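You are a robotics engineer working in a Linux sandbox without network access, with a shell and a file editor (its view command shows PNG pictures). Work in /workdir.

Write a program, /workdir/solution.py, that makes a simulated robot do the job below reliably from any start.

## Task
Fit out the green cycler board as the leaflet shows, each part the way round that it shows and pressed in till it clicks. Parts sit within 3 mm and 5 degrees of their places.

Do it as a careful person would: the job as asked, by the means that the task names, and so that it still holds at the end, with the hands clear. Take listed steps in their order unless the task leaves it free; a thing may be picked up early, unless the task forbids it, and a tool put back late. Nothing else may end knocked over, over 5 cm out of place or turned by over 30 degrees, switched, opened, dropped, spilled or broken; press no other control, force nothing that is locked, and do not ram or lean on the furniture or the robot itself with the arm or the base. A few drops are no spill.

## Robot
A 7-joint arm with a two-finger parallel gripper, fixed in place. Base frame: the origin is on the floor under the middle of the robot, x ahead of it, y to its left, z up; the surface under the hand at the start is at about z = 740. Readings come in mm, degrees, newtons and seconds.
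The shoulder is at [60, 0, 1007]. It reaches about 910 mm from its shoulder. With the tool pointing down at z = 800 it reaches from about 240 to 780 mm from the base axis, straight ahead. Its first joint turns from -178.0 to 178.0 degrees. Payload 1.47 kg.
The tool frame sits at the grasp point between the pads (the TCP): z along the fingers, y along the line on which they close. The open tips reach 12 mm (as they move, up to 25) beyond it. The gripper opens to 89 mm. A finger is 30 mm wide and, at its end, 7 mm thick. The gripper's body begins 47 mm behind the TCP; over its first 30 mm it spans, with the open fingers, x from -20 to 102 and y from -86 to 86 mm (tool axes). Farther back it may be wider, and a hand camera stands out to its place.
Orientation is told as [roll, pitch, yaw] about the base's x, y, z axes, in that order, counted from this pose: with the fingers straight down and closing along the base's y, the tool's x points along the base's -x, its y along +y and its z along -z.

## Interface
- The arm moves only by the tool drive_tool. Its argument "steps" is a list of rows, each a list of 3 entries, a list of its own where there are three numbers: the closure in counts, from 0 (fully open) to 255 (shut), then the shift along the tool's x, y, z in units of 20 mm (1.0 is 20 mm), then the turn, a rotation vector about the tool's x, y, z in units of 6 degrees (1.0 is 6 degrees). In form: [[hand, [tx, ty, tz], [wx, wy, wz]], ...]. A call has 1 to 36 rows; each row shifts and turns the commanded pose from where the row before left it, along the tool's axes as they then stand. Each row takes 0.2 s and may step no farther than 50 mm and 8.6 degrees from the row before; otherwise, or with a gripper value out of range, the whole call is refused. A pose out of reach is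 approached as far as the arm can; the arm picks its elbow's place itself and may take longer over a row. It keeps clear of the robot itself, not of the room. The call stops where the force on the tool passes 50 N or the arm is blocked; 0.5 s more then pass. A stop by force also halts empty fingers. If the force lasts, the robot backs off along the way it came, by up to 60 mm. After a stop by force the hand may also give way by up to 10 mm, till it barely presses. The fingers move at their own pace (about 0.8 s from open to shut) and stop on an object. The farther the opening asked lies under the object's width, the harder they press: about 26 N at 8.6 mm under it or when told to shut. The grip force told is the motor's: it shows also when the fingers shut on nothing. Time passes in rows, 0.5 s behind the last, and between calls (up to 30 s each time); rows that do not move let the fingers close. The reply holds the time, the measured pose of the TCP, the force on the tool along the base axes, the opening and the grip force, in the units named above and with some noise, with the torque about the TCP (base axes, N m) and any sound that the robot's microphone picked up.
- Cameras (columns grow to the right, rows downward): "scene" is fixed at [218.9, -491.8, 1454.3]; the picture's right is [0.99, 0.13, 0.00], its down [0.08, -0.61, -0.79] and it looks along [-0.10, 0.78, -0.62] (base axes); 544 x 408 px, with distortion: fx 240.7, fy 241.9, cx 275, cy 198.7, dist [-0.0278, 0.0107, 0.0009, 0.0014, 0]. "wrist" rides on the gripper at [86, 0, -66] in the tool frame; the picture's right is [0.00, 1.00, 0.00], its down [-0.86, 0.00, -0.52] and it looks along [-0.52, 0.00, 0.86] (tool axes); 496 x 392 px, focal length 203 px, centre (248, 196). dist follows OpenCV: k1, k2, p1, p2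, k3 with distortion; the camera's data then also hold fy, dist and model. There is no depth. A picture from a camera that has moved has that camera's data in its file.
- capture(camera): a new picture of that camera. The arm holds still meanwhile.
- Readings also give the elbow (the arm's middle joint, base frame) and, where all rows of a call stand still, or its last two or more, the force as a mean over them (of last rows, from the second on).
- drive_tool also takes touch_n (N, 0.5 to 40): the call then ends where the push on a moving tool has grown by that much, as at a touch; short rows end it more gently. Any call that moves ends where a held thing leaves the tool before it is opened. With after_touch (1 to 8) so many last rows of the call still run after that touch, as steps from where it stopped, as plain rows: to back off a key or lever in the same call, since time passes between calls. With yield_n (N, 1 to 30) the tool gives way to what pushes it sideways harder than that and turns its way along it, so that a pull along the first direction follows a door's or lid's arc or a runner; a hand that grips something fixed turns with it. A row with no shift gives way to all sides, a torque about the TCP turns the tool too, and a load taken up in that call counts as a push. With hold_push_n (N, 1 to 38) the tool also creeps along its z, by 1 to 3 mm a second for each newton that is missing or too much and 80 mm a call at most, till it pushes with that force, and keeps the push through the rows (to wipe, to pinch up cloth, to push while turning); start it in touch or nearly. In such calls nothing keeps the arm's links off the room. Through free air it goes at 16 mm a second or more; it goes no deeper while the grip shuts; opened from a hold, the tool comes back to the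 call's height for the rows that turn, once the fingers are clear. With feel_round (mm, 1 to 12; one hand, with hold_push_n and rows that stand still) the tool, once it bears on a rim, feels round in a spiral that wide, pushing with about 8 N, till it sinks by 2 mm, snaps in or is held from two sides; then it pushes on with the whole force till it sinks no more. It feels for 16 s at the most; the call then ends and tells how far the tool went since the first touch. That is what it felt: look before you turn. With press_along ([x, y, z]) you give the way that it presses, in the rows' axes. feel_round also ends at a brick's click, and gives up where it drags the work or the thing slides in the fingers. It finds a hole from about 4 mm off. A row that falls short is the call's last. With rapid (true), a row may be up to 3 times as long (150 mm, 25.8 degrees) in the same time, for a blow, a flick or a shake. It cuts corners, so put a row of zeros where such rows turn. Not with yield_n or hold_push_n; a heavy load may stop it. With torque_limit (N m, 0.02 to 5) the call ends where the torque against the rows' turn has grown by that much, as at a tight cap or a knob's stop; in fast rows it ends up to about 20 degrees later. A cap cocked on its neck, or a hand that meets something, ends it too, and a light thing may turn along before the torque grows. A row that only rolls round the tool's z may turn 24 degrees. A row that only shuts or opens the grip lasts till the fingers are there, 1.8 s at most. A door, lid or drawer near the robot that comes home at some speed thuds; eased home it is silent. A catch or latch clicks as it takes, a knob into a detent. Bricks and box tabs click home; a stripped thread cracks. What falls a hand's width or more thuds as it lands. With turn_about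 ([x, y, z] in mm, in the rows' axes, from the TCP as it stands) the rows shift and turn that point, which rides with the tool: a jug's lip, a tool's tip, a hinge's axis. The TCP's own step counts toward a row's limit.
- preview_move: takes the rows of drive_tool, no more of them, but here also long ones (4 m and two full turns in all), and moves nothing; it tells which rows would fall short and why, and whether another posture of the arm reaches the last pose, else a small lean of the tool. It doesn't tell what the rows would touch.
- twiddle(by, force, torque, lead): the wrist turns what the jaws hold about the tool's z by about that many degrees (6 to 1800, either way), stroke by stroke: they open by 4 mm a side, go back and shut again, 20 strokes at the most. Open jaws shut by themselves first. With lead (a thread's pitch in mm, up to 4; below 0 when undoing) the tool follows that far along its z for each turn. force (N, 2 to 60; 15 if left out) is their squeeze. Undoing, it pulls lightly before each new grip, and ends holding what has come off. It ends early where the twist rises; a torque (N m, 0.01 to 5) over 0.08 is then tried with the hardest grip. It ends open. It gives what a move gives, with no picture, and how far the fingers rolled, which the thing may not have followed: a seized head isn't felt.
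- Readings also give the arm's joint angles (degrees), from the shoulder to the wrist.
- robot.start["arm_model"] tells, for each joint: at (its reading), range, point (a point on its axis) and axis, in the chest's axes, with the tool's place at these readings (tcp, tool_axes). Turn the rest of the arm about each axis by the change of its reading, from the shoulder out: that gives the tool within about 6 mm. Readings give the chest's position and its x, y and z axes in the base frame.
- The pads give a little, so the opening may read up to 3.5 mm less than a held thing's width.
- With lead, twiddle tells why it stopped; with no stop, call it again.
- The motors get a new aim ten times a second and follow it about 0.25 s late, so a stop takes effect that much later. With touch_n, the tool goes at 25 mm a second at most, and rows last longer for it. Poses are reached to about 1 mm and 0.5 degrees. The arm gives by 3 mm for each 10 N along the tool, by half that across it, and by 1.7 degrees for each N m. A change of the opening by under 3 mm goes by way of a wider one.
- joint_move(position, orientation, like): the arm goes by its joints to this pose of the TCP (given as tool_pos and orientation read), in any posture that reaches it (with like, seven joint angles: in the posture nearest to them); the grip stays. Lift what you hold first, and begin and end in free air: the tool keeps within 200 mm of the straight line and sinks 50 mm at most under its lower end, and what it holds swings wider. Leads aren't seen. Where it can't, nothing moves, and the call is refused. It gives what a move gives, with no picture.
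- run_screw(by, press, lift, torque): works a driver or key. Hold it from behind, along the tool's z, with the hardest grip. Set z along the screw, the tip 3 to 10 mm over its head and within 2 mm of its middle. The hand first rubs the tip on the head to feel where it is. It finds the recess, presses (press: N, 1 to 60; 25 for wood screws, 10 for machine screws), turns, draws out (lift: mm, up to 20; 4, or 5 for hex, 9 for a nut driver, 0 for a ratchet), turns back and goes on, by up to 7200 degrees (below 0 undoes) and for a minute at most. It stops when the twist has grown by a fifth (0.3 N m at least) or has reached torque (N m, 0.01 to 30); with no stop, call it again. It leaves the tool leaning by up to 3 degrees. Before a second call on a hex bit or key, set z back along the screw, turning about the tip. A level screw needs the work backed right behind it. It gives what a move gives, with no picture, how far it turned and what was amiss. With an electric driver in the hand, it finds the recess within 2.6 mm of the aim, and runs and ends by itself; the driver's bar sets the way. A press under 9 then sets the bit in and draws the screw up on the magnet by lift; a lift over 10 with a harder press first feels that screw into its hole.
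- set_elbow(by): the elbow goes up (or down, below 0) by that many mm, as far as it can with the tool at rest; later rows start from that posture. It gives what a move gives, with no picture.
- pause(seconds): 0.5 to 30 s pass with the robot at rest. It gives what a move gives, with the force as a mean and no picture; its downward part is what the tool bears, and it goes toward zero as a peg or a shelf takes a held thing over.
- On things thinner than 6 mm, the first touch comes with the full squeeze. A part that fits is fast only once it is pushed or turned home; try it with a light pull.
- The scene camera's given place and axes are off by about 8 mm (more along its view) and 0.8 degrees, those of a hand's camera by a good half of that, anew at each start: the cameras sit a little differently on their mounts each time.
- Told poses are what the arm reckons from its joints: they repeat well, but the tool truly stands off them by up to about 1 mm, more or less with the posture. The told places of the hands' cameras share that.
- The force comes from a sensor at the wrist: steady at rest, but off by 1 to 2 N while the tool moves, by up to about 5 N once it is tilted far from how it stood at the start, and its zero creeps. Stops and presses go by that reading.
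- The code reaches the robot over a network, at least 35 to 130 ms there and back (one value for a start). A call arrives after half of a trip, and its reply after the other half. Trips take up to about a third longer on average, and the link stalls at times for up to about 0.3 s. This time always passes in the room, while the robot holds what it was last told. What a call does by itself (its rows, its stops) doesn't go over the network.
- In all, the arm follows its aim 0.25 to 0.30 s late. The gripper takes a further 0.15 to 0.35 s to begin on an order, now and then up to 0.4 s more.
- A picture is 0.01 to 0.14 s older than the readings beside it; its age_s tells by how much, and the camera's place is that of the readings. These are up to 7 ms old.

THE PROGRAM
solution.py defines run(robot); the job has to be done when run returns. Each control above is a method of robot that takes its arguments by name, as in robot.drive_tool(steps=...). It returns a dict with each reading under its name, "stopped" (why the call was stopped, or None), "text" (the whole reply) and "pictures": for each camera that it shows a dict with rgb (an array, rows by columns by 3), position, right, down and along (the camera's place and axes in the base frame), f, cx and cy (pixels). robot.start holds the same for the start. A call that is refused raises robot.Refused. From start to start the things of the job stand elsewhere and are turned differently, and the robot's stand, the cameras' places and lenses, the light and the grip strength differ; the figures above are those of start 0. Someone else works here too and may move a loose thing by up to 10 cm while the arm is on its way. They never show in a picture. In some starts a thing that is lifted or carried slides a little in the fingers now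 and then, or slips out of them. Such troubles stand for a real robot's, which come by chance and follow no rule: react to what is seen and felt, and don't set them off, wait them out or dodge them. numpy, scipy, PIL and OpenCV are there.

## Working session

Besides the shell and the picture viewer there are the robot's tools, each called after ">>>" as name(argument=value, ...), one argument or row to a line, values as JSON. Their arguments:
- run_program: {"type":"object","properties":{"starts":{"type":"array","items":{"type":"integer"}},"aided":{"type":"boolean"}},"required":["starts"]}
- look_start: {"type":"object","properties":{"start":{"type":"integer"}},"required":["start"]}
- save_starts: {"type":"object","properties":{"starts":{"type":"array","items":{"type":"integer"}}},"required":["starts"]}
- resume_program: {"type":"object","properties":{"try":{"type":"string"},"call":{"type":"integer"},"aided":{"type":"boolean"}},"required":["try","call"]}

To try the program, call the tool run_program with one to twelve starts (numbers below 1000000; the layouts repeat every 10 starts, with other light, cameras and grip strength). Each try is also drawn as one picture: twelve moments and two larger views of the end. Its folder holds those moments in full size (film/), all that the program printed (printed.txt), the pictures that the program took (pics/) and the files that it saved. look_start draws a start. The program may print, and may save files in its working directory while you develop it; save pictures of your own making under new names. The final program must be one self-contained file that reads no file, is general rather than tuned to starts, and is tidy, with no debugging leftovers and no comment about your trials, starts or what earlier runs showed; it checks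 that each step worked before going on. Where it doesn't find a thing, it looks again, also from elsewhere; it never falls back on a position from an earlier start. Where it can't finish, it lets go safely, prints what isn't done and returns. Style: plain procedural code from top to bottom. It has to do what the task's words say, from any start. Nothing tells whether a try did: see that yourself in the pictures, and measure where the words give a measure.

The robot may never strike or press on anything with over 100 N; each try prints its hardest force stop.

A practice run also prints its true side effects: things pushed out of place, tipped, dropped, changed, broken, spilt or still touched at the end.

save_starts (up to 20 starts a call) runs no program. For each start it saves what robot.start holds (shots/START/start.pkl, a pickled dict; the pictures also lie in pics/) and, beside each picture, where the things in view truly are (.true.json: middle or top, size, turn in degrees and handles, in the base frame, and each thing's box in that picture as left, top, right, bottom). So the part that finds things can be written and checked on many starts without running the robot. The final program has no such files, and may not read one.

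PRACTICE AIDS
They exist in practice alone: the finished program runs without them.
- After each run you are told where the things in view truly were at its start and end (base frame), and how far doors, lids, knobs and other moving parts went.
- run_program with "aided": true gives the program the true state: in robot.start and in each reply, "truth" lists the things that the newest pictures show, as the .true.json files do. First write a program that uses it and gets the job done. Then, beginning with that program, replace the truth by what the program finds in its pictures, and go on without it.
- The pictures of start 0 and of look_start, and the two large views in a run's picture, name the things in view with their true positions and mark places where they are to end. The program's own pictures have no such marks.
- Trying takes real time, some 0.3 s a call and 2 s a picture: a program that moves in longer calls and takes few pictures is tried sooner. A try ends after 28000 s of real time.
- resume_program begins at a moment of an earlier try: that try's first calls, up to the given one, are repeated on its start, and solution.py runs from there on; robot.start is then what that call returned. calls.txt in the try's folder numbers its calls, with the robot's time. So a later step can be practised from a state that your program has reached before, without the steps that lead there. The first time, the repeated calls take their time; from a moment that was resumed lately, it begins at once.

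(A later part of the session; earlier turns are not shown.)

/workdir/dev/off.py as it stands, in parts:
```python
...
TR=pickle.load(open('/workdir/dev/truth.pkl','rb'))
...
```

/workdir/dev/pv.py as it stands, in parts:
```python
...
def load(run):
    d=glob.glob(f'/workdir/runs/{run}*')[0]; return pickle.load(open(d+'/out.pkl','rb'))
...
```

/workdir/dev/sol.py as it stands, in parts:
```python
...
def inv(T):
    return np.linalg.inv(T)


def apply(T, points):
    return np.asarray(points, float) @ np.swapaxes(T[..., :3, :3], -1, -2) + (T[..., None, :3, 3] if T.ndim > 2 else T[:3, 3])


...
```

```bash
cd /workdir; cat src/h_room.py; cat src/e_arm.py
```

```text
# ---------------------------------------------------------------- room for the hand

MAP_LOW, MAP_SIZE = np.array([-680, -360]), (760, 1240)
FINGER_MARGINS, BODY_MARGINS = (0.5, 1.5, 3, 5), (3, 5, 8, 12)


def height_map(things, heights):
    """A map of heights over the bench, by the square mm, with these things added."""
    heights = heights.copy()
    for shape, T in things:
        M = inv(S.board) @ T
        for piece in shape.solids:
            corners = apply(M, corners_of(piece.mid, piece.half))[:, :2] - MAP_LOW
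            low, high = (np.clip(edge, 0, MAP_SIZE[::-1]).astype(int) for edge in (corners.min(0), corners.max(0) + 2))
            x, y = np.meshgrid(np.arange(low[0], high[0]) + MAP_LOW[0], np.arange(low[1], high[1]) + MAP_LOW[1])
            sky = apply(inv(M), np.stack([x, y, np.full(x.shape, 500)], -1))
            patch = heights[low[1]:high[1], low[0]:high[0]]
            np.maximum(patch, 500 - cast(sky, np.broadcast_to(np.float32(-M[2, :3]), sky.shape), piece), out=patch)
    return heights


def widened(heights, margins):
    return np.stack([cv2.dilate(heights, np.ones((2 * int(margin) + 1,) * 2, np.uint8)) for margin in margins], -1)


def lay_ground():
    """Maps the things that stay where they are."""
    S.heights = height_map(S.fixtures + placed(S.fitted), np.zeros(MAP_SIZE, np.float32))
    S.ground_high, S.ground_low = (spread_out(S.heights, np.ones((5, 5), np.uint8)) for spread_out in (cv2.dilate, cv2.erode))
    busy = np.maximum(S.heights, S.clutter.clip(0, 100))
    S.air_for_hand, S.air_for_arm = widened(np.maximum(busy, 54), [15])[..., 0] + 10, widened(np.maximum(busy, 25 * on_bench()), [50])[..., 0] + 60


def room_for(things):
    """The heights that the fingers and the rest of the hand must stay over, for each of their margins."""
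    heights = height_map(things, S.heights)
    return SimpleNamespace(heights=heights, fingers=widened(heights, FINGER_MARGINS) + 0.8, body=widened(heights, BODY_MARGINS) + np.float32(BODY_MARGINS),
                           clutter=S.clutter)


def shell(x, y, z, step):
    """Points on the faces of the block that spans these three ranges."""
    axes = [np.linspace(low, high, int(np.ceil(abs(high - low) / step)) + 1) for low, high in (x, y, z)]
    points = np.stack(np.meshgrid(*axes), -1).reshape(-1, 3)
    return points[((points == points.min(0)) | (points == points.max(0))).any(1)]


def finger_points(opening, step):
    y, z = opening / 2, fingertip(opening)
    one = np.vstack([shell((-15, 15), (y, y + 6.3), (z, z - 15), step), shell((-15, 15), (y, y + 6.3), (z - 20, z - 40), 2 * step),
                     shell((-8.5, 8.5), (y + 7, y + 14), (z - 11.5, z - 42), 2 * step)])
    return np.vstack([one, one * (1, -1, 1)])


def body_points(opening):
    links = np.array([(x, *(np.multiply(a, 1 - t) + np.multiply(b, t))) for wide, outline in finger_outlines(opening)[2:] for x in (-wide, 0, wide)
                      for a, b in zip(outline[:3], outline[1:4]) for t in (0, 0.25, 0.5, 0.75)])
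    return np.vstack([links, links * (1, -1, 1), PALM])


PALM = np.vstack([shell((-22, 22), (-50, 50), (-47, -48), 14), shell((-28, 28), (-50, 50), (-85, -86), 14), shell((-35, 35), (-50, 50), (-120, -150), 25),
                  shell((-56, -28), (-16, 16), (-83, -125), 16), shell((68, 106), (-13, 13), (-62, -110), 14), shell((35, 68), (-13, 13), (-105, -130), 26),
                  [(45 * np.cos(a), 45 * np.sin(a), z) for a in np.arange(12) * np.pi / 6 for z in range(-190, -300, -25)]])


def depths_in(levels, tools, points):
    """For each pose of the tool, how deep these points of it reach into a map of heights, or into each of a stack of maps."""
    places = apply(np.float32(inv(S.board) @ tools), points)
    cells = (places[..., :2] - MAP_LOW + 0.5).astype(int)
    heights = levels[cells[..., 1].clip(0, MAP_SIZE[0] - 1), cells[..., 0].clip(0, MAP_SIZE[1] - 1)]
    return (heights - places[..., 2].reshape(places.shape[:2] + (1,) * (levels.ndim - 2))).max(1, initial=-1e6)


def crowding(room, tools, opening, step=3.0):
    """For each pose of the hand: 0 with room to spare, more the nearer it comes to things, infinite where it would touch them."""
    fingers, body = finger_points(opening, step), body_points(opening)
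    near = np.hstack([depths_in(room.fingers, tools, fingers), depths_in(room.body, tools, body)]) > 0
    unsure = depths_in(room.clutter, tools, fingers).clip(0) / 12 + (depths_in(room.clutter, tools, body) + 5).clip(0) / 4
    return np.where(near[:, 0] | near[:, 4], np.inf, near @ (0, 1.2, 0.5, 0.2, 0, 0.6, 0.3, 0.15) + unsure)


def arm_depths(joints):
    """For each posture, how far the wrist and the forearm are too low over what lies under them."""
    points = forward(joints)[1]
    return np.max([depths_in(S.air_for_arm, np.array([shift(place) for place in points[:, 5] + t * (points[:, 3] - points[:, 5])]), np.zeros((1, 3)))
                   for t in (0, 0.25, 0.5)], 0)


def hand_and_load():
    """Points that outline the hand and what it holds, in the tool's frame."""
    load = [apply(S.load, S.held.shape.corners)] if S.held else []
    return np.vstack([finger_points(S.opening, 99), finger_points(np.interp(S.closure, COUNTS[::-1], OPENINGS[::-1]), 99), body_points(OPENINGS[-1]), *load])


def aloft(tool):
    """A pose straight above this one, in which the hand and what it holds are clear of the parts on the bench and on the board."""
    return shift(0, 0, max(0, S.board[2, 3] + 76 - apply(tool, hand_and_load())[:, 2].min())) @ tool


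def upright(tool, share):
    """A pose with this share of its lean taken out."""
    return shift(tool[:3, 3]) @ turn(np.cross(tool[:3, 2], -UP) + 1e-9, share * tilt_of(tool)) @ pose(tool[:3, :3])


def porches(tool, joints):
    """Ways from a pose to where the arm can swing: straight up, then perhaps forward, away from the leaflet, and upright.
    Each with its length, its poses, and the posture at its end."""
    ways, outline = [], hand_and_load()
    clutter, back = widened(S.clutter.clip(0, 100), [10])[..., 0] + 10, apply(inv(S.board), tool[:3, 3])[1]
    for forth in np.unique((back - np.array([300, 90, 20, -50, -120])).clip(0)):
        line = np.array([shift(-t * S.board[:3, 1]) @ aloft(tool) for t in np.linspace(0, forth, 12)])
        least = depths_in(clutter, line, outline).max().clip(0)
        for higher, share in itertools.product((0, 30, 80), (0, 0.5, 1) if tilt_of(tool) > 15 else (0,)):
            over, front = shift(0, 0, least + higher) @ line[[0, -1]]
            ways.append((forth + 1.5 * higher + 200 * share, [over, front, upright(front, share)]))
    ends, good = solve_joints(np.array([poses[-1] for _, poses in ways]), np.tile(joints, (len(ways), 1)), 20)
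    return [SimpleNamespace(length=length, poses=poses, joints=end) for (length, poses), end, fine in zip(ways, ends, good) if fine]


def pass_through(poses):
    """Takes the tool through these poses, leaving out those that it is at already. Whether it came to the last."""
    steps = [pose_after for before, pose_after in zip([S.tool, *poses], poses) if not alike(before, pose_after, 1.5)]
    if steps:
        move(*steps)
    return alike(S.tool, poses[-1], 3)


def can_swing(start, end):
    """Whether the arm stays well clear of everything as it goes by its joints from one posture to another."""
    joints = np.linspace(start, end, 8 + int(np.abs(end - start).max() / 0.06))
    return depths_in(S.air_for_hand, forward(joints)[0], hand_and_load()).max() < 0 and arm_depths(joints).max() < 0


def alike(one, other, within):
    return np.linalg.norm((one - other)[:3, 3]) < within and angle_between(one, other) < within


def swing_across(goal, joints):
    """Goes by the joints to a pose, in stages that turn no joint by more than a third of a turn. Whether nothing stopped it."""
    stages = np.linspace(S.joints, joints, 2 + int(np.abs(joints - S.joints).max() / 2.1))[1:]
    return not any(swing(tool, posture)["stopped"] for tool, posture in zip([*forward(stages)[0][:-1], goal], stages))


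def route(outs, ins):
    """The shortest way out and way in between which the arm can swing, if need be by way of a high, plain posture."""
    pairs = sorted(itertools.product(outs, ins), key=lambda pair: pair[0].length + pair[1].length)
    for out, into in pairs:
        if out.length + into.length < 330 and can_swing(out.joints, into.joints):
            return out, [], into
    if pairs:
        ends = np.array([end.joints for end in pairs[0]])
        high = np.r_[bearing_of(forward(ends)[0]).mean(), np.radians((-15, 0, 115, 0, 80)), ends[:, 6].mean()]
        out, into = (next((end for end in sorted(some, key=lambda end: end.length) if can_swing(end.joints, high)), None) for some in (outs, ins))
        if out and into:
            return out, [high], into
    return None


def unfold():
    """Takes the tool up, to the front and upright, out of a posture from which the arm cannot swing."""
    over, (x, y, _) = aloft(S.tool), apply(inv(S.board), S.tool[:3, 3])
    front = shift(S.board[:3, 1] * min(-40 - y, 0) + 30 * UP) @ over
    note("unfold", np.degrees(S.joints).round())  #DEV
    pass_through([over, front, pose(upright(over, 1)[:3, :3], apply(S.board, (np.clip(x, -250, 250), -40, 240)))])


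def travel(goal, joints=None):
    """Takes the tool up, across and down to a pose. Whether it got there."""
    if np.linalg.norm((S.tool - goal)[:2, 3]) < 12 and angle_between(S.tool, goal) < 12:
        return pass_through([goal])
    ins, refused = porches(goal, postures(goal[None])[0][0] if joints is None else joints), []
    for n in range(8):
        outs = [out for out in porches(S.tool, S.joints) if len(refused) < 4 or tilt_of(out.poses[-1]) < 16]
        for out in outs:
            out.joints = S.joints if alike(out.poses[-1], S.tool, 2) else out.joints
        way = route(outs, ins)
        if way is None and n < 4 and S.tool[2, 3] < S.board[2, 3] + 220:
            unfold()
            continue
        if way is None or not pass_through(way[0].poses):
            break
        out, high, into = way
        try:
            if can_swing(S.joints, [*high, into.joints][0]):
                arrived = all(swing_across(forward(posture[None])[0][0], posture) for posture in high) and swing_across(into.poses[-1], into.joints)
                if out.length + into.length > 200 or high or np.abs(S.joints - into.joints).max() > 0.3: note("way", round(out.length), round(into.length), "high" * len(high), np.degrees(S.joints - into.joints).round())  #DEV
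                return arrived and pass_through([*into.poses[::-1], goal])
        except S.robot.Refused:
            note("refused", round(out.length), round(into.length), "high" * len(high), np.degrees(S.joints).round(), np.degrees(into.joints).round())  #DEV
            refused.append(into.poses[-1])
            ins = [one for one in ins if one is not into and sum(angle_between(one.poses[-1], other) < 1 for other in refused) < 2]
    note("no way", spot(S.tool), spot(goal))  #DEV
    return False


# ---------------------------------------------------------------- the arm

FINGERS_DOWN = np.diag([-1.0, 1.0, -1.0])
CAMERA_IN_TOOL = (86.4, 0, -66.2)
COUNTS, OPENINGS = (255, 220, 190, 160, 130, 100, 50, 0), (0, 11.9, 22.7, 32.8, 43.9, 54, 72, 88.9)


def read_arm(start):
    arm, chest = start["arm_model"], pose(np.array(start["chest axes"]).T, start["chest position"])
    axes = unit(np.array(arm["axis"]) @ chest[:3, :3].T)
    tool = chest @ pose(Rotation.from_matrix(np.array(arm["tool_axes"]).T).as_matrix(), arm["tcp"])
    return SimpleNamespace(at=np.radians(arm["at"]), range=np.radians(arm["range"]), points=apply(chest, arm["point"]), axes=axes,
                           cross=np.cross(np.eye(3), axes[:, None]), tool=tool)


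def forward(joints):
    """For each row of joint angles: the tool's pose, and a point and the direction of each joint's axis."""
    arm = S.arm
    T, points, axes = np.tile(np.eye(4), (len(joints), 1, 1)), [], []
    for k, change in enumerate((joints - arm.at).T[:, :, None, None]):
        points.append(T[:, :3, :3] @ arm.points[k] + T[:, :3, 3])
        axes.append(T[:, :3, :3] @ arm.axes[k])
        T[:, :3, :3] = T[:, :3, :3] @ (np.eye(3) + np.sin(change) * arm.cross[k] + (1 - np.cos(change)) * (arm.cross[k] @ arm.cross[k]))
        T[:, :3, 3] = points[-1] - T[:, :3, :3] @ arm.points[k]
    return T @ arm.tool, np.stack(points, 1), np.stack(axes, 1)


def bearing_of(tools):
    return np.arctan2(tools[:, 1, 3] - S.arm.points[0, 1], tools[:, 0, 3] - S.arm.points[0, 0])


def solve_joints(tools, joints, rounds=40):
    """Joint angles near the given ones that reach the tool poses with the elbow up, and whether they do."""
    bearing = bearing_of(tools)
    low, high = (S.arm.range + (0.12, -0.12)).T
    for n in range(rounds):
        reached, points, axes = forward(joints)
        turned = Rotation.from_matrix(tools[:, :3, :3] @ reached[:, :3, :3].transpose(0, 2, 1)).as_rotvec()
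        error = np.hstack([(tools - reached)[:, :3, 3] / 300, turned])
        J = np.concatenate([np.cross(axes, reached[:, None, :3, 3] - points) / 300, axes], 2)
        wish = np.zeros_like(joints)
        if n < rounds - 8:
            wish[:, 0], wish[:, 2] = 0.2 * (bearing - joints[:, 0]), -0.2 * joints[:, 2]
        for _ in range(2):
            rest = error[..., None] - J.transpose(0, 2, 1) @ wish[..., None]
            step = wish + (J @ np.linalg.solve(J.transpose(0, 2, 1) @ J + 1e-3 * np.eye(6), rest))[..., 0]
            J[((joints <= low) & (step < 0)) | ((joints >= high) & (step > 0))] = 0
        step *= 0.5 / np.maximum(np.abs(step).max(1, keepdims=True), 0.5)
        joints = np.clip(joints + step, low, high)
    return joints, np.linalg.norm(error, axis=1) < 2e-3


def strain(joints, tools):
    """How far postures are from plain ones, with the elbow over the line to the tool and the joints clear of their stops."""
    near_stops = (0.45 - np.abs(joints[..., None] - S.arm.range)).clip(0).sum((1, 2)) + (-0.5 - joints[:, 5]).clip(0) + 4 * (joints[:, 3] - 2.8).clip(0)
    return (joints[:, 0] - bearing_of(tools)) ** 2 + 0.3 * joints[:, 2] ** 2 + 0.1 * joints[:, 4] ** 2 + 2 * near_stops


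def postures(tools):
    """A plain posture for each tool pose, and whether there is one."""
    seeds = np.array([[[bearing, 0, 0, 1.6, 0, 1.4, roll] for roll in (-1.8, 1.8)] for bearing in bearing_of(tools)])
    joints, good = solve_joints(np.repeat(tools, 2, 0), seeds.reshape(-1, 7))
    best = np.where(good, strain(joints, np.repeat(tools, 2, 0)), np.inf).reshape(-1, 2).argmin(1) + 2 * np.arange(len(tools))
    return joints[best], good[best]


def take_reading(reply):
    S.tool = pose(Rotation.from_euler("xyz", reply["orientation"], degrees=True).as_matrix() @ FINGERS_DOWN, reply["tool_pos"] + S.bias)
    S.joints, S.opening, S.force = np.radians(reply["joint angles"]), reply["opening"], np.array(reply["ft_force"])
    heard, stopped = str(reply.get("heard")), str(reply["stopped"])
    S.latched += heard.count("snap") + heard.count("click") - heard.count("pop")
    S.jolts += "passed its limit" in stopped or "blocked" in stopped
    if reply["stopped"] or reply.get("heard"): note("   >", str(reply["stopped"]).split(";")[0].replace("the force on the tool", "F")[:70], reply.get("heard"), S.force.round(1), S.opening)  #DEV
    return reply


def rows_through(goals, stride):
    rows, here = [], S.tool
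    for goal in goals:
        whole = offset(here, goal)
        n = int(max(1, np.ceil(np.linalg.norm(whole[:3]) / stride), np.ceil(np.degrees(np.linalg.norm(whole[3:])) / 8)))
        between = nudged(here, np.arange(n + 1)[:, None] / n * whole)
        rows += [[S.closure, (step[:3] / 20).tolist(), (np.degrees(step[3:]) / 6).tolist()] for step in offset(between[:-1], between[1:])] + still(1)
        here = goal
    return rows


def still(count):
    return [[S.closure, [0, 0, 0], [0, 0, 0]]] * count


def drive(rows, **options):
    for first in range(0, len(rows), 36):
        reply = take_reading(S.robot.drive_tool(steps=rows[first:first + 36], **options))
        if reply["stopped"]:
            break
    return reply


def move(*goals, stride=30, **options):
    """Takes the tool through these poses on straight lines."""
    return drive(rows_through(goals, stride), **options)


def settle(goal, within=0.3):
    """Takes out what is left between the tool and a pose that it has all but reached."""
    for _ in range(4):
        left = offset(S.tool, goal)
        if np.linalg.norm(left[:3]) < within and np.degrees(np.linalg.norm(left[3:])) < within:
            break
        move(goal)


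def aim_opening(width):
    S.closure = int(round(np.interp(width, OPENINGS, COUNTS)))


def set_opening(width):
    aim_opening(width)
    drive(still(1))
    drive(still(2))


def swing(goal, joints):
    angles = Rotation.from_matrix(goal[:3, :3] @ FINGERS_DOWN).as_euler("xyz", degrees=True)
    return take_reading(S.robot.joint_move(position=(goal[:3, 3] - S.bias).tolist(), orientation=angles.tolist(), like=np.degrees(joints).tolist()))


def photograph():
    drive(still(1))
    return view_of(S.robot.capture(camera="wrist")["pictures"]["wrist"])


def view_of(picture):
    """A picture of the hand camera, made ready for measuring. The tool's readings are brought into line with the camera's place."""
    S.pictures += 1
    drift = (picture["position"] - apply(S.tool, CAMERA_IN_TOOL)).clip(-2, 2) / min(S.pictures, 10)
    S.bias, S.tool = S.bias + drift, shift(drift) @ S.tool
    view = SimpleNamespace(rgb=picture["rgb"], f=picture["f"], centre=np.array([picture["cx"], picture["cy"]]) - 0.5, lens=None,
                           told=camera_pose(picture), tool=S.tool, opening=S.opening)
    view.cam = view.told @ S.mount
    view.depth = hand_depths(view)
    keep(view)  #DEV
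    return view
```

```bash
cd /workdir; python dev/pv.py 026_start21 3 1.0 72:p:328,80,20:70 73:p:328,80,20:70 74:p:328,80,20:70 75:p:328,80,20:70 81:p:320,80,20:70 122:p:320,90,20:70; cp /tmp/a.png /tmp/b.png; python dev/pv.py 026_start24 3 0.9 118 119 120 121 122 
```

```text
(no output)
```

View /tmp/b.png

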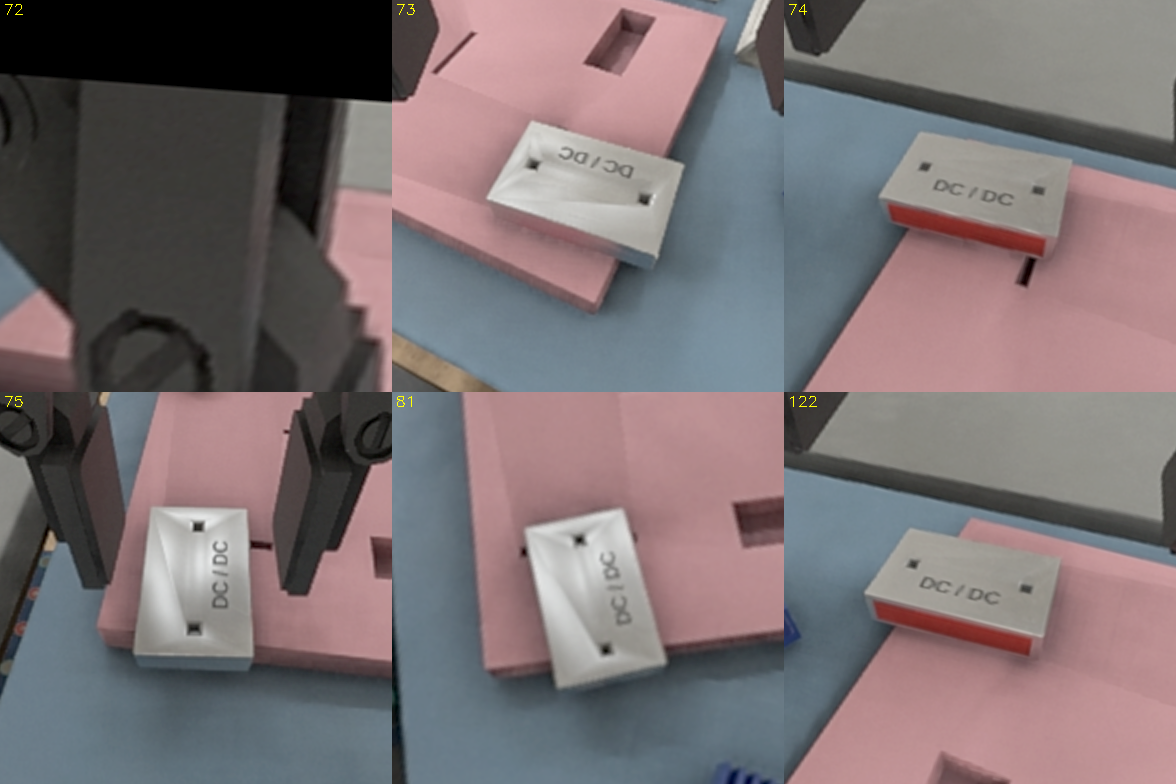

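View /tmp/a.png

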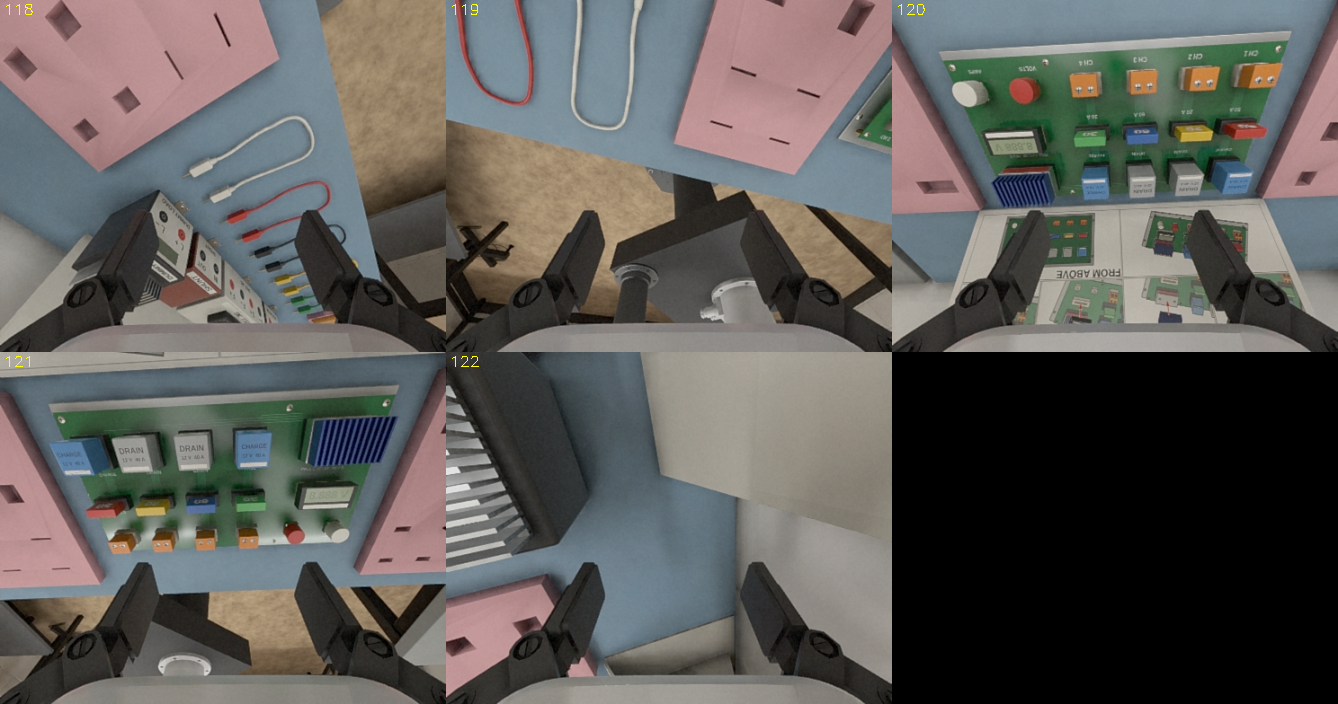

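```bash
cd /workdir; cat src/d_parts.py; cat src/d_board.py | sed -n 1,60p; ls shots
```

```text
# ---------------------------------------------------------------- the parts

def relay(paint):
    return [box(0, 0, 26.7, 26.7, 0, 25.8, paint), box(0, -10.5, 22.4, 3.4, 25.8, 25.8, "white"), box(0, 3.5, 19, 3.5, 25.8, 25.8, "dark print"),
            box(8, -3, 1.2, 6.5, -10, 0, "brass"), box(-8, -3, 1.2, 6.5, -10, 0, "brass"), box(0, 9, 6.5, 1.2, -10, 0, "brass")]


def fuse(paint):
    return ([box(0, 0, 28.8, 8.8, 0, 20.9, paint)] + [box(0, y, 14, 0, 8, 18, "light print") for y in (-4.4, 4.4)]
            + [box(x, 0, 8, 1.6, -11, 0, "steel") for x in (-8.4, 8.4)])


def terminal_block():
    return ([box(0, 0, 21.7, 16.7, 0, 17.8, "orange"), box(0, 0, 18, 7, -8, 0, "orange")]
            + [box(x, -8.35, 6, 0, 5, 13, "black") for x in (-5, 5)] + [disc(x, 3, 5.6, 17.8, 17.8, "steel") for x in (-5, 5)])


def converter():
    return ([box(0, 0, 57.8, 35.8, 0, 13, "steel"), box(0, -17.9, 52, 0, 1.5, 11, "red"), box(0, -8.7, 27, 5.5, 13, 13, "dark print")]
            + [box(x, 0, 4.3, 4.3, 13, 13, "black") for x in (-20, 20)] + [box(x, y, 2, 2, -7, 0, "brass") for x, y in ((-22, 0), (22, 8), (22, -8))])


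def heat_sink():
    return ([box(0, 0, 56, 34, 0, 16, "navy")] + [box(x, 0, 3.6, 3.6, -7, 0, "navy") for x in (-20, 20)]
            + [box(4.95 * (k + 0.5), 0, 1.6, 6, 16, 16, "navy") for k in range(-5, 5)]
            + [box(4.95 * (k + 0.5), 0, 1.6, 32, 16, 16, "light print") for k in range(-5, 5)])


def display():
    return [box(0, 0, 55.8, 25.8, 0, 14, "black"), box(0, 3.1, 48, 15.6, 14, 14, "screen"), box(0, -9.3, 48, 4.5, 14, 14, "white"),
            box(0, 0, 32, 2.5, -7, 0, "brass")]


def knob(paint):
    return [disc(0, 0, 19.8, 0, 17, paint), disc(0, 0, 6, 0, 0, "black")]


def marks_of(pieces, skin):
    """For each paint that stands out on a face: that paint, its skin samples, and the plain ones next to them."""
    paints, marks = np.array([b.paint if is_mark(b) else "" for b in pieces])[skin[:, 8].astype(int)], []
    for paint, face in sorted(set(zip(paints, skin[:, 7]))):
        mark = (paints == paint) & (skin[:, 7] == face)
        if paint not in ("", pieces[0].paint):
            near = np.linalg.norm(skin[:, None, :3] - skin[mark, :3], axis=2).min(1) < 4
            marks.append((paint, mark, near & (paints == "") & (skin[:, 7] == face)))
    return marks


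def part_model(name, pieces, fits):
    """fits: the turns about its axis, in degrees, that leave a part looking the same."""
    body, low = pieces[0], min(b.mid[2] - b.half[2] for b in pieces)
    shape = model(pieces, name=name, fits=fits, body=body, paint=body.paint, pins=-low, height=2 * body.half[2], round=body.kind == "round")
    shape.entry = 11 if shape.round else shape.pins
    shape.skins = [skin_samples(pieces, step) for step in (np.sqrt(np.prod(body.half) ** (2 / 3) / 9), 1.7)]
    shape.marks = marks_of(pieces, shape.skins[1])
    edges = edge_samples(shape.solids, 6)
    shape.rim = np.float32(edges[edges[:, 12] == 0, :3])
    return shape


BLUE_RELAY, GREY_RELAY = (part_model(f"{name} relay", relay(paint), (0,)) for name, paint in (("blue", "sky"), ("grey", "grey")))
FUSES = [part_model(f"{paint} fuse", fuse(paint), (0, 180)) for paint in ("red", "yellow", "blue", "green")]
TERMINAL = part_model("terminal block", terminal_block(), (0,))
CONVERTER = part_model("converter", converter(), (0,))
HEAT_SINK = part_model("heat sink", heat_sink(), (0, 180))
DISPLAY = part_model("display", display(), (0,))
KNOBS = [part_model(f"{paint} knob", knob(paint), tuple(range(0, 360, 30))) for paint in ("red", "white")]

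KINDS = [BLUE_RELAY, TERMINAL, HEAT_SINK, KNOBS[0], *FUSES, DISPLAY, GREY_RELAY, CONVERTER, KNOBS[1]]

# The leaflet's steps in their order: each part with its place on the board.
STEPS = ([(shape, (x, 45, 28)) for shape, x in zip((BLUE_RELAY, GREY_RELAY, GREY_RELAY, BLUE_RELAY), COLUMNS)]
         + [(shape, (x, -8, 28.7)) for shape, x in zip(FUSES, COLUMNS)]
         + [(TERMINAL, (x, -55, 26.4)) for x in COLUMNS]
         + [(CONVERTER, (105, 47, 24.8)), (HEAT_SINK, (105, 47, 37.9)), (DISPLAY, (105, -6, 25))]
         + [(shape, (x, -53, 24)) for shape, x in zip(KNOBS, (80, 130))])

HOLDER = model([box(0, 0, 160, 240, 0, 17, "foam")], 4)
BACKDROP = [(model([box(0, 75, 422, 153, 0, 320, None)], 99), shift(0, 108.5, 1) @ turn("x", -33)),
            (model([box(0, 50, 1300, 100, 0, 480, None)], 99), shift(0, 301))]
BENCH = ((-492, 396), (-190, 298))
BENCH_HEIGHT = 740


# ---------------------------------------------------------------- the board

COLUMNS = (-125, -75, -25, 25)
HEIGHT_TRUST = 5


def board_pieces():
    pieces = [box(0, 0, 309.6, 159.6, 14.4, 16, "board"), box(0, 0, 329.5, 174, 0, 5.5, "steel")]
    for x in COLUMNS:
        pieces += [box(x, 45, 30.6, 30.6, 16, 27.2, "black"), box(x, -8, 35.6, 14.8, 16, 28.2, "black"), box(x, -55, 26.2, 18.4, 16, 25.2, "white"),
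                   box(x, -55, 18.5, 8, 25.2, 25.2, "black"), box(x, 54, 7.5, 2, 27.2, 27.2, "black")]
        pieces += [box(x + 8 * s, 42, 2, 7.5, 27.2, 27.2, "black") for s in (1, -1)]
        pieces += [box(x + 8.5 * s, -8, 8.8, 2.7, 28.2, 28.2, "black") for s in (1, -1)]
    pieces += [box(105, 47, 57.6, 35.7, 16, 24.2, "black"), box(105, -6, 50.3, 20.3, 16, 24.3, "white"), box(105, -6, 33, 3.2, 24.3, 24.3, "black")]
    for x in (80, 130):
        pieces += [box(x, -53, 16.3, 16.3, 16, 23.1, "steel"), disc(x, -53, 5.4, 23.1, 34, "steel")]
    return pieces


BOARD = model(board_pieces(), 3)
ROUGH_BOARD = model([b for b in board_pieces() if not is_mark(b) and b.kind == "box"], 7)


def from_above(view, points, image):
    """What a picture shows at these places in the room, and whether it shows them at all."""
    local = apply(inv(view.cam), points)
    if view.lens is not None:
        r2 = ((local[..., :2] / np.maximum(local[..., 2:], 1e-3)) ** 2).sum(-1, keepdims=True).clip(0, 4)
        local[..., :2] *= 1 + view.lens[0] * r2 + view.lens[1] * r2 ** 2
    pixel, depth = project(view, local)
    return lookup(image, pixel), in_picture(view, pixel, depth) & (nearest(view.depth, pixel) > depth - 3)


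def search_board(views, height, middle, span, cell):
    """The board's rough pose from its pattern of green, black and white, and the share of that pattern that was seen."""
    grid = np.arange(-span, span + 1, cell, dtype=float)
    points = np.dstack([*np.meshgrid(grid + middle[0], grid + middle[1]), np.full((len(grid),) * 2, height + 22.0)])
    total, count = np.zeros(points.shape[:2] + (2,), np.float32), np.zeros(points.shape[:2], np.float32)
    for view in views:
        rgb = np.log(view.rgb.astype(np.float32) + 8)
        green = np.clip((rgb[..., 1] - np.maximum(rgb[..., 0], rgb[..., 2]) - 0.16) / 0.1, -1, 1)
        light = np.clip((rgb.mean(2) - np.median(rgb.mean(2)) + 0.3) / 0.4, -1, 1) * (1 - green) / 2
        found, seen = from_above(view, points, np.dstack([green, light]))
        total += found * seen[..., None]
        count += seen
    total /= np.maximum(count, 1)[..., None]
    local = np.arange(-int(205 / cell), int(205 / cell) + 1) * float(cell)
    x, y = np.meshgrid(local, local)
    best = (-1, None)
    for yaw in np.arange(0, 360, 3.0):
        u, v = apply(turn("z", -yaw), np.dstack([x, y, 0 * x])).transpose(2, 0, 1)[:2]
        pattern = np.zeros(x.shape + (2,), np.float32)
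        pattern[(abs(u) < 182) & (abs(v) < 105), 0] = -1
        for b in ROUGH_BOARD.pieces[:1] + ROUGH_BOARD.pieces[2:]:
            inside = (abs(u - b.mid[0]) < b.half[0]) & (abs(v - b.mid[1]) < b.half[1])
            pattern[inside] = {"board": (1, 0), "black": (-1.5, -1.5)}.get(b.paint, (-1.5, 2))
        score = sum(cv2.filter2D(total[..., k], -1, pattern[..., k], borderType=cv2.BORDER_CONSTANT) for k in (0, 1)) / np.abs(pattern).sum()
        if score.max() > best[0]:
0
1
10
11
12
13
14
15
16
17
18
19
2
3
4
5
6
7
8
9
```

```bash
cd /workdir; cat dev/off.py | head -50; PYTHONPATH=dev OMP_NUM_THREADS=1 python - <<'E'
from pv import *
import json,glob
o=load('026_start21'); print(o.keys())
B=o['board']
for n in (5,6,7,8,9,72,73,75,81,122):
    t=o['views'][n].get('truth')
    if t:
        for e in t:
            if 'conv' in str(e.get('name','')).lower() or 'foam' in str(e.get('name','')).lower() or 'hold' in str(e.get('name','')).lower(): print(n,e)
for s in (1,11):
  for f in glob.glob(f'shots/{s}/pics/*.true.json'):
    for e in json.load(open(f)):
        if 'conv' in str(e).lower(): print(s,e)
E
```

```text
import sys,pickle,time; sys.path.insert(0,'/workdir/dev')
from sol import *
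import sol
np.set_printoptions(precision=2,suppress=True,linewidth=170)
def save(n,im): cv2.imwrite(f'/tmp/{n}.png',np.ascontiguousarray(im[:,:,::-1]))
def grid(ims,nc):
    ims=list(ims)
    while len(ims)%nc: ims.append(ims[0]*0)
    return np.vstack([np.hstack(ims[i:i+nc]) for i in range(0,len(ims),nc)])
def gam(im,g=.7): return (255*(im/255.)**g).astype('u1')
def tool_of(st): return pose(Rotation.from_euler('xyz',st['orientation'],degrees=True).as_matrix()@np.diag([-1.,1,-1]),st['tool_pos'])
def mkview(c,he=np.eye(4),bias=None):
    w=c['pictures']['wrist']; st=c.get('state',c)
    v=SimpleNamespace(rgb=w['rgb'],f=w['f'],centre=np.array([w['cx'],w['cy']])-.5,told=camera_pose(w),tool=tool_of(st),opening=st['opening'],tag=c.get('tag'),truth=c.get('truth'))
    v.tool=v.tool.copy(); v.tool[:3,3]=v.told[:3,3]-v.tool[:3,:3]@CAMERA_IN_TOOL
    v.lens=None; v.cam=v.told@he; v.slopes=slopes_of(v.rgb); v.depth=hand_depths(v); return v
def zoomv(v,P,half=26,n=260,items=(),screens=()):
    t=v.cam[:3,3]; a=unit(P-t); r=unit(np.cross(a,[1e-3,0,1.])); d=np.cross(a,r); dist=np.linalg.norm(P-t)
    g=(np.arange(n)+.5-n/2)/n*2*half; X,Y=np.meshgrid(g,g)
    uv,dd=project(v,apply(inv(v.cam),P+X[...,None]*r+Y[...,None]*d))
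    im=gam(cv2.remap(v.rgb,uv[...,0].astype('f4'),uv[...,1].astype('f4'),cv2.INTER_CUBIC))
    for sh,T in items:
        s=edges_seen(v,sh,T[None])[0]; Q=apply(T,sh.edges[s,:3])-t
        xy=np.c_[Q@r,Q@d]/(Q@a)[:,None]*dist/(2*half)*n+n/2-.5
        for p in xy: cv2.circle(im,tuple(int(k) for k in np.round(p*4)),4,(255,0,255),-1,cv2.LINE_AA,2)
    return im
def mkscene(c):
    w=c['pictures']['scene']; return SimpleNamespace(rgb=w['rgb'],f=w['f'],centre=np.array([w['cx'],w['cy']])-.5,cam=camera_pose(w),lens=w.get('dist'),depth=np.full(w['rgb'].shape[:2],1e6,'f4'))
def bpose(u,v,yaw=0): return turn('z',-45)@shift(u,v,740)@turn('z',yaw)
def show6(A,B): return offset(A,B)*[1,1,1,57.3,57.3,57.3]
def calib(V,rough):
    r=[board_in_view(v,rough) for v in V]; ok=[i for i,x in enumerate(r) if x[1]>.25]
    b,m=calibrate([V[i] for i in ok],[r[i][0] for i in ok],740); return b,m,np.array([x[1] for x in r])
def setup(s,f=None,first=1):
    cal=pickle.load(open('/workdir/dev/cal.pkl','rb')); B,m=cal[s]; S.board=B; S.mount=m; S.tint=np.zeros(3)
    S.fixtures=[(BOARD,B),*[(sh,B@T) for sh,T in BACKDROP]]
    V=[stage(mkview(c,m)) for c in pickle.load(open(f or f'/workdir/runs/004_start{s}/out.pkl','rb'))[first:]]
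    H=find_holders(V); S.fixtures+=[(HOLDER,T) for T in H]; S.fitted=[]; S.loose=[]; S.mistakes=[]; S.held=None; lay_ground()
    return [stage(v) for v in V]
TR=pickle.load(open('/workdir/dev/truth.pkl','rb'))
def truths(s,shape): return [e for e in TR[s%10] if e['name'].startswith(shape.name)]
def setup30(s): return setup(s,f'/workdir/runs/015_start{s}/out.pkl')
def bbox_mid(shape,T): c=shape.corners; return apply(T,(c.min(0)+c.max(0))/2)

def err(shape,T,e):
    tilt=np.degrees(np.arccos(np.clip(T[2,2],-1,1))); yaw=np.degrees(np.arctan2(T[1,0],T[0,0]))
    per=1e-3 if shape.round else 360/len(shape.fits)
    return np.linalg.norm(bbox_mid(shape,T)-e['centre']),tilt-e.get('tilt',0),(yaw-e.get('yaw',0)+per/2)%per-per/2
def world(L):
    w=pickle.load(open(f'/workdir/dev/world{L}.pkl','rb')); B=S.board=w['board']; S.clutter=w['clutter']; S.rests=w['rests']; S.failures=[]; S.grips=getattr(S,'grips',{}); S.fitted=[]; S.held=NoneTraceback (most recent call last):
  File "<stdin>", line 1, in <module>
  File "/workdir/dev/pv.py", line 3, in <module>
    from off import *
  File "/workdir/dev/off.py", line 2, in <module>
    from sol import *
  File "/workdir/dev/sol.py", line 11, in <module>
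    import cv2
ModuleNotFoundError: No module named 'cv2'
```

```bash
cd /workdir; echo $PYTHONPATH; OMP_NUM_THREADS=1 python - <<'E'
import sys; sys.path.insert(0,'dev')
from pv import *
import json,glob
o=load('026_start21'); print(o.keys())
B=o['board']
for n in (5,6,7,8,9,72,73,75,81,122):
    t=o['views'][n].get('truth')
    if t:
        for e in t:
            if 'conv' in str(e.get('name','')).lower() or 'foam' in str(e.get('name','')).lower() or 'hold' in str(e.get('name','')).lower(): print(n,e)
for L in range(10):
    for e in TR[L]:
        if 'conv' in e['name']: print(L,e, apply(inv(B),e['centre']))
E
```

```text
dict_keys(['views', 'fits', 'board', 'mount', 'holders', 'clutter', 'rests'])
5 {'name': 'converter module', 'centre': [781.0, 95.0, 760.0], 'size': [58.0, 36.0, 20.0], 'yaw': -131.0, 'tilt': 0, 'foot_top_z': [750.0, 770.0]}
6 {'name': 'converter module', 'centre': [781.0, 95.0, 760.0], 'size': [58.0, 36.0, 20.0], 'yaw': -131.0, 'tilt': 0, 'foot_top_z': [750.0, 770.0]}
7 {'name': 'converter module', 'centre': [781.0, 95.0, 760.0], 'size': [58.0, 36.0, 20.0], 'yaw': -131.0, 'tilt': 0, 'foot_top_z': [750.0, 770.0]}
8 {'name': 'converter module', 'centre': [781.0, 95.0, 760.0], 'size': [58.0, 36.0, 20.0], 'yaw': -131.0, 'tilt': 0, 'foot_top_z': [750.0, 770.0]}
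9 {'name': 'converter module', 'centre': [781.0, 95.0, 760.0], 'size': [58.0, 36.0, 20.0], 'yaw': -131.0, 'tilt': 0, 'foot_top_z': [750.0, 770.0]}
72 {'name': 'converter module', 'centre': [781.0, 95.0, 760.0], 'size': [58.0, 36.0, 20.0], 'yaw': -131.0, 'tilt': 0, 'foot_top_z': [750.0, 770.0]}
73 {'name': 'converter module', 'centre': [781.0, 95.0, 760.0], 'size': [58.0, 36.0, 20.0], 'yaw': -131.0, 'tilt': 0, 'foot_top_z': [750.0, 770.0]}
75 {'name': 'converter module', 'centre': [781.0, 95.0, 760.0], 'size': [58.0, 36.0, 20.0], 'yaw': -131.0, 'tilt': 0, 'foot_top_z': [750.0, 770.0]}
81 {'name': 'converter module', 'centre': [778.0, 105.0, 760.0], 'size': [58.0, 36.0, 20.0], 'yaw': -132.0, 'tilt': 0, 'foot_top_z': [750.0, 770.0]}
122 {'name': 'converter module', 'centre': [781.0, 113.0, 760.0], 'size': [58.0, 36.0, 20.0], 'yaw': -132.0, 'tilt': 0, 'foot_top_z': [750.0, 770.0]}
0 {'name': 'converter module', 'centre': [623.0, 112.0, 760.0], 'size': [58.0, 36.0, 20.0], 'yaw': -48.0, 'tilt': 0, 'foot_top_z': [750.0, 770.0]} [204.13 -19.36  20.02]
1 {'name': 'converter module', 'centre': [781.0, 95.0, 760.0], 'size': [58.0, 36.0, 20.0], 'yaw': -131.0, 'tilt': 0, 'foot_top_z': [750.0, 770.0]} [327.56  80.73  20.02]
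2 {'name': 'converter module', 'centre': [699.0, 144.0, 760.0], 'size': [58.0, 36.0, 20.0], 'yaw': -45.0, 'tilt': 0, 'foot_top_z': [750.0, 770.0]} [235.    57.11  20.02]
3 {'name': 'converter module', 'centre': [769.0, 3.0, 760.0], 'size': [58.0, 36.0, 20.0], 'yaw': -45.0, 'tilt': 0, 'foot_top_z': [750.0, 770.0]} [384.35   7.37  20.02]
4 {'name': 'converter module', 'centre': [810.0, 195.0, 750.0], 'size': [58.0, 36.0, 20.0], 'yaw': 42.0, 'tilt': 0, 'foot_top_z': [740.0, 760.0]} [277.07 171.79  10.02]
5 {'name': 'converter module', 'centre': [643.0, 91.0, 753.0], 'size': [58.0, 36.0, 20.0], 'yaw': -139.0, 'tilt': 34, 'foot_top_z': [734.0, 771.0]} [233.12 -19.97  13.02]
6 {'name': 'converter module', 'centre': [835.0, -52.0, 753.0], 'size': [58.0, 36.0, 20.0], 'yaw': -133.0, 'tilt': 33, 'foot_top_z': [734.0, 771.0]} [469.89  15.42  13.02]
7 {'name': 'converter module', 'centre': [443.0, 64.0, 750.0], 'size': [58.0, 36.0, 20.0], 'yaw': -21.0, 'tilt': 0, 'foot_top_z': [740.0, 760.0]} [ 111.29 -180.87   10.02]
8 {'name': 'converter module', 'centre': [519.0, 86.0, 750.0], 'size': [58.0, 36.0, 20.0], 'yaw': -139.0, 'tilt': 0, 'foot_top_z': [740.0, 760.0]} [ 149.26 -111.45   10.02]
9 {'name': 'converter module', 'centre': [442.0, 105.0, 754.0], 'size': [58.0, 36.0, 20.0], 'yaw': -115.0, 'tilt': 11, 'foot_top_z': [738.0, 770.0]} [  81.5  -152.68   14.02]
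```

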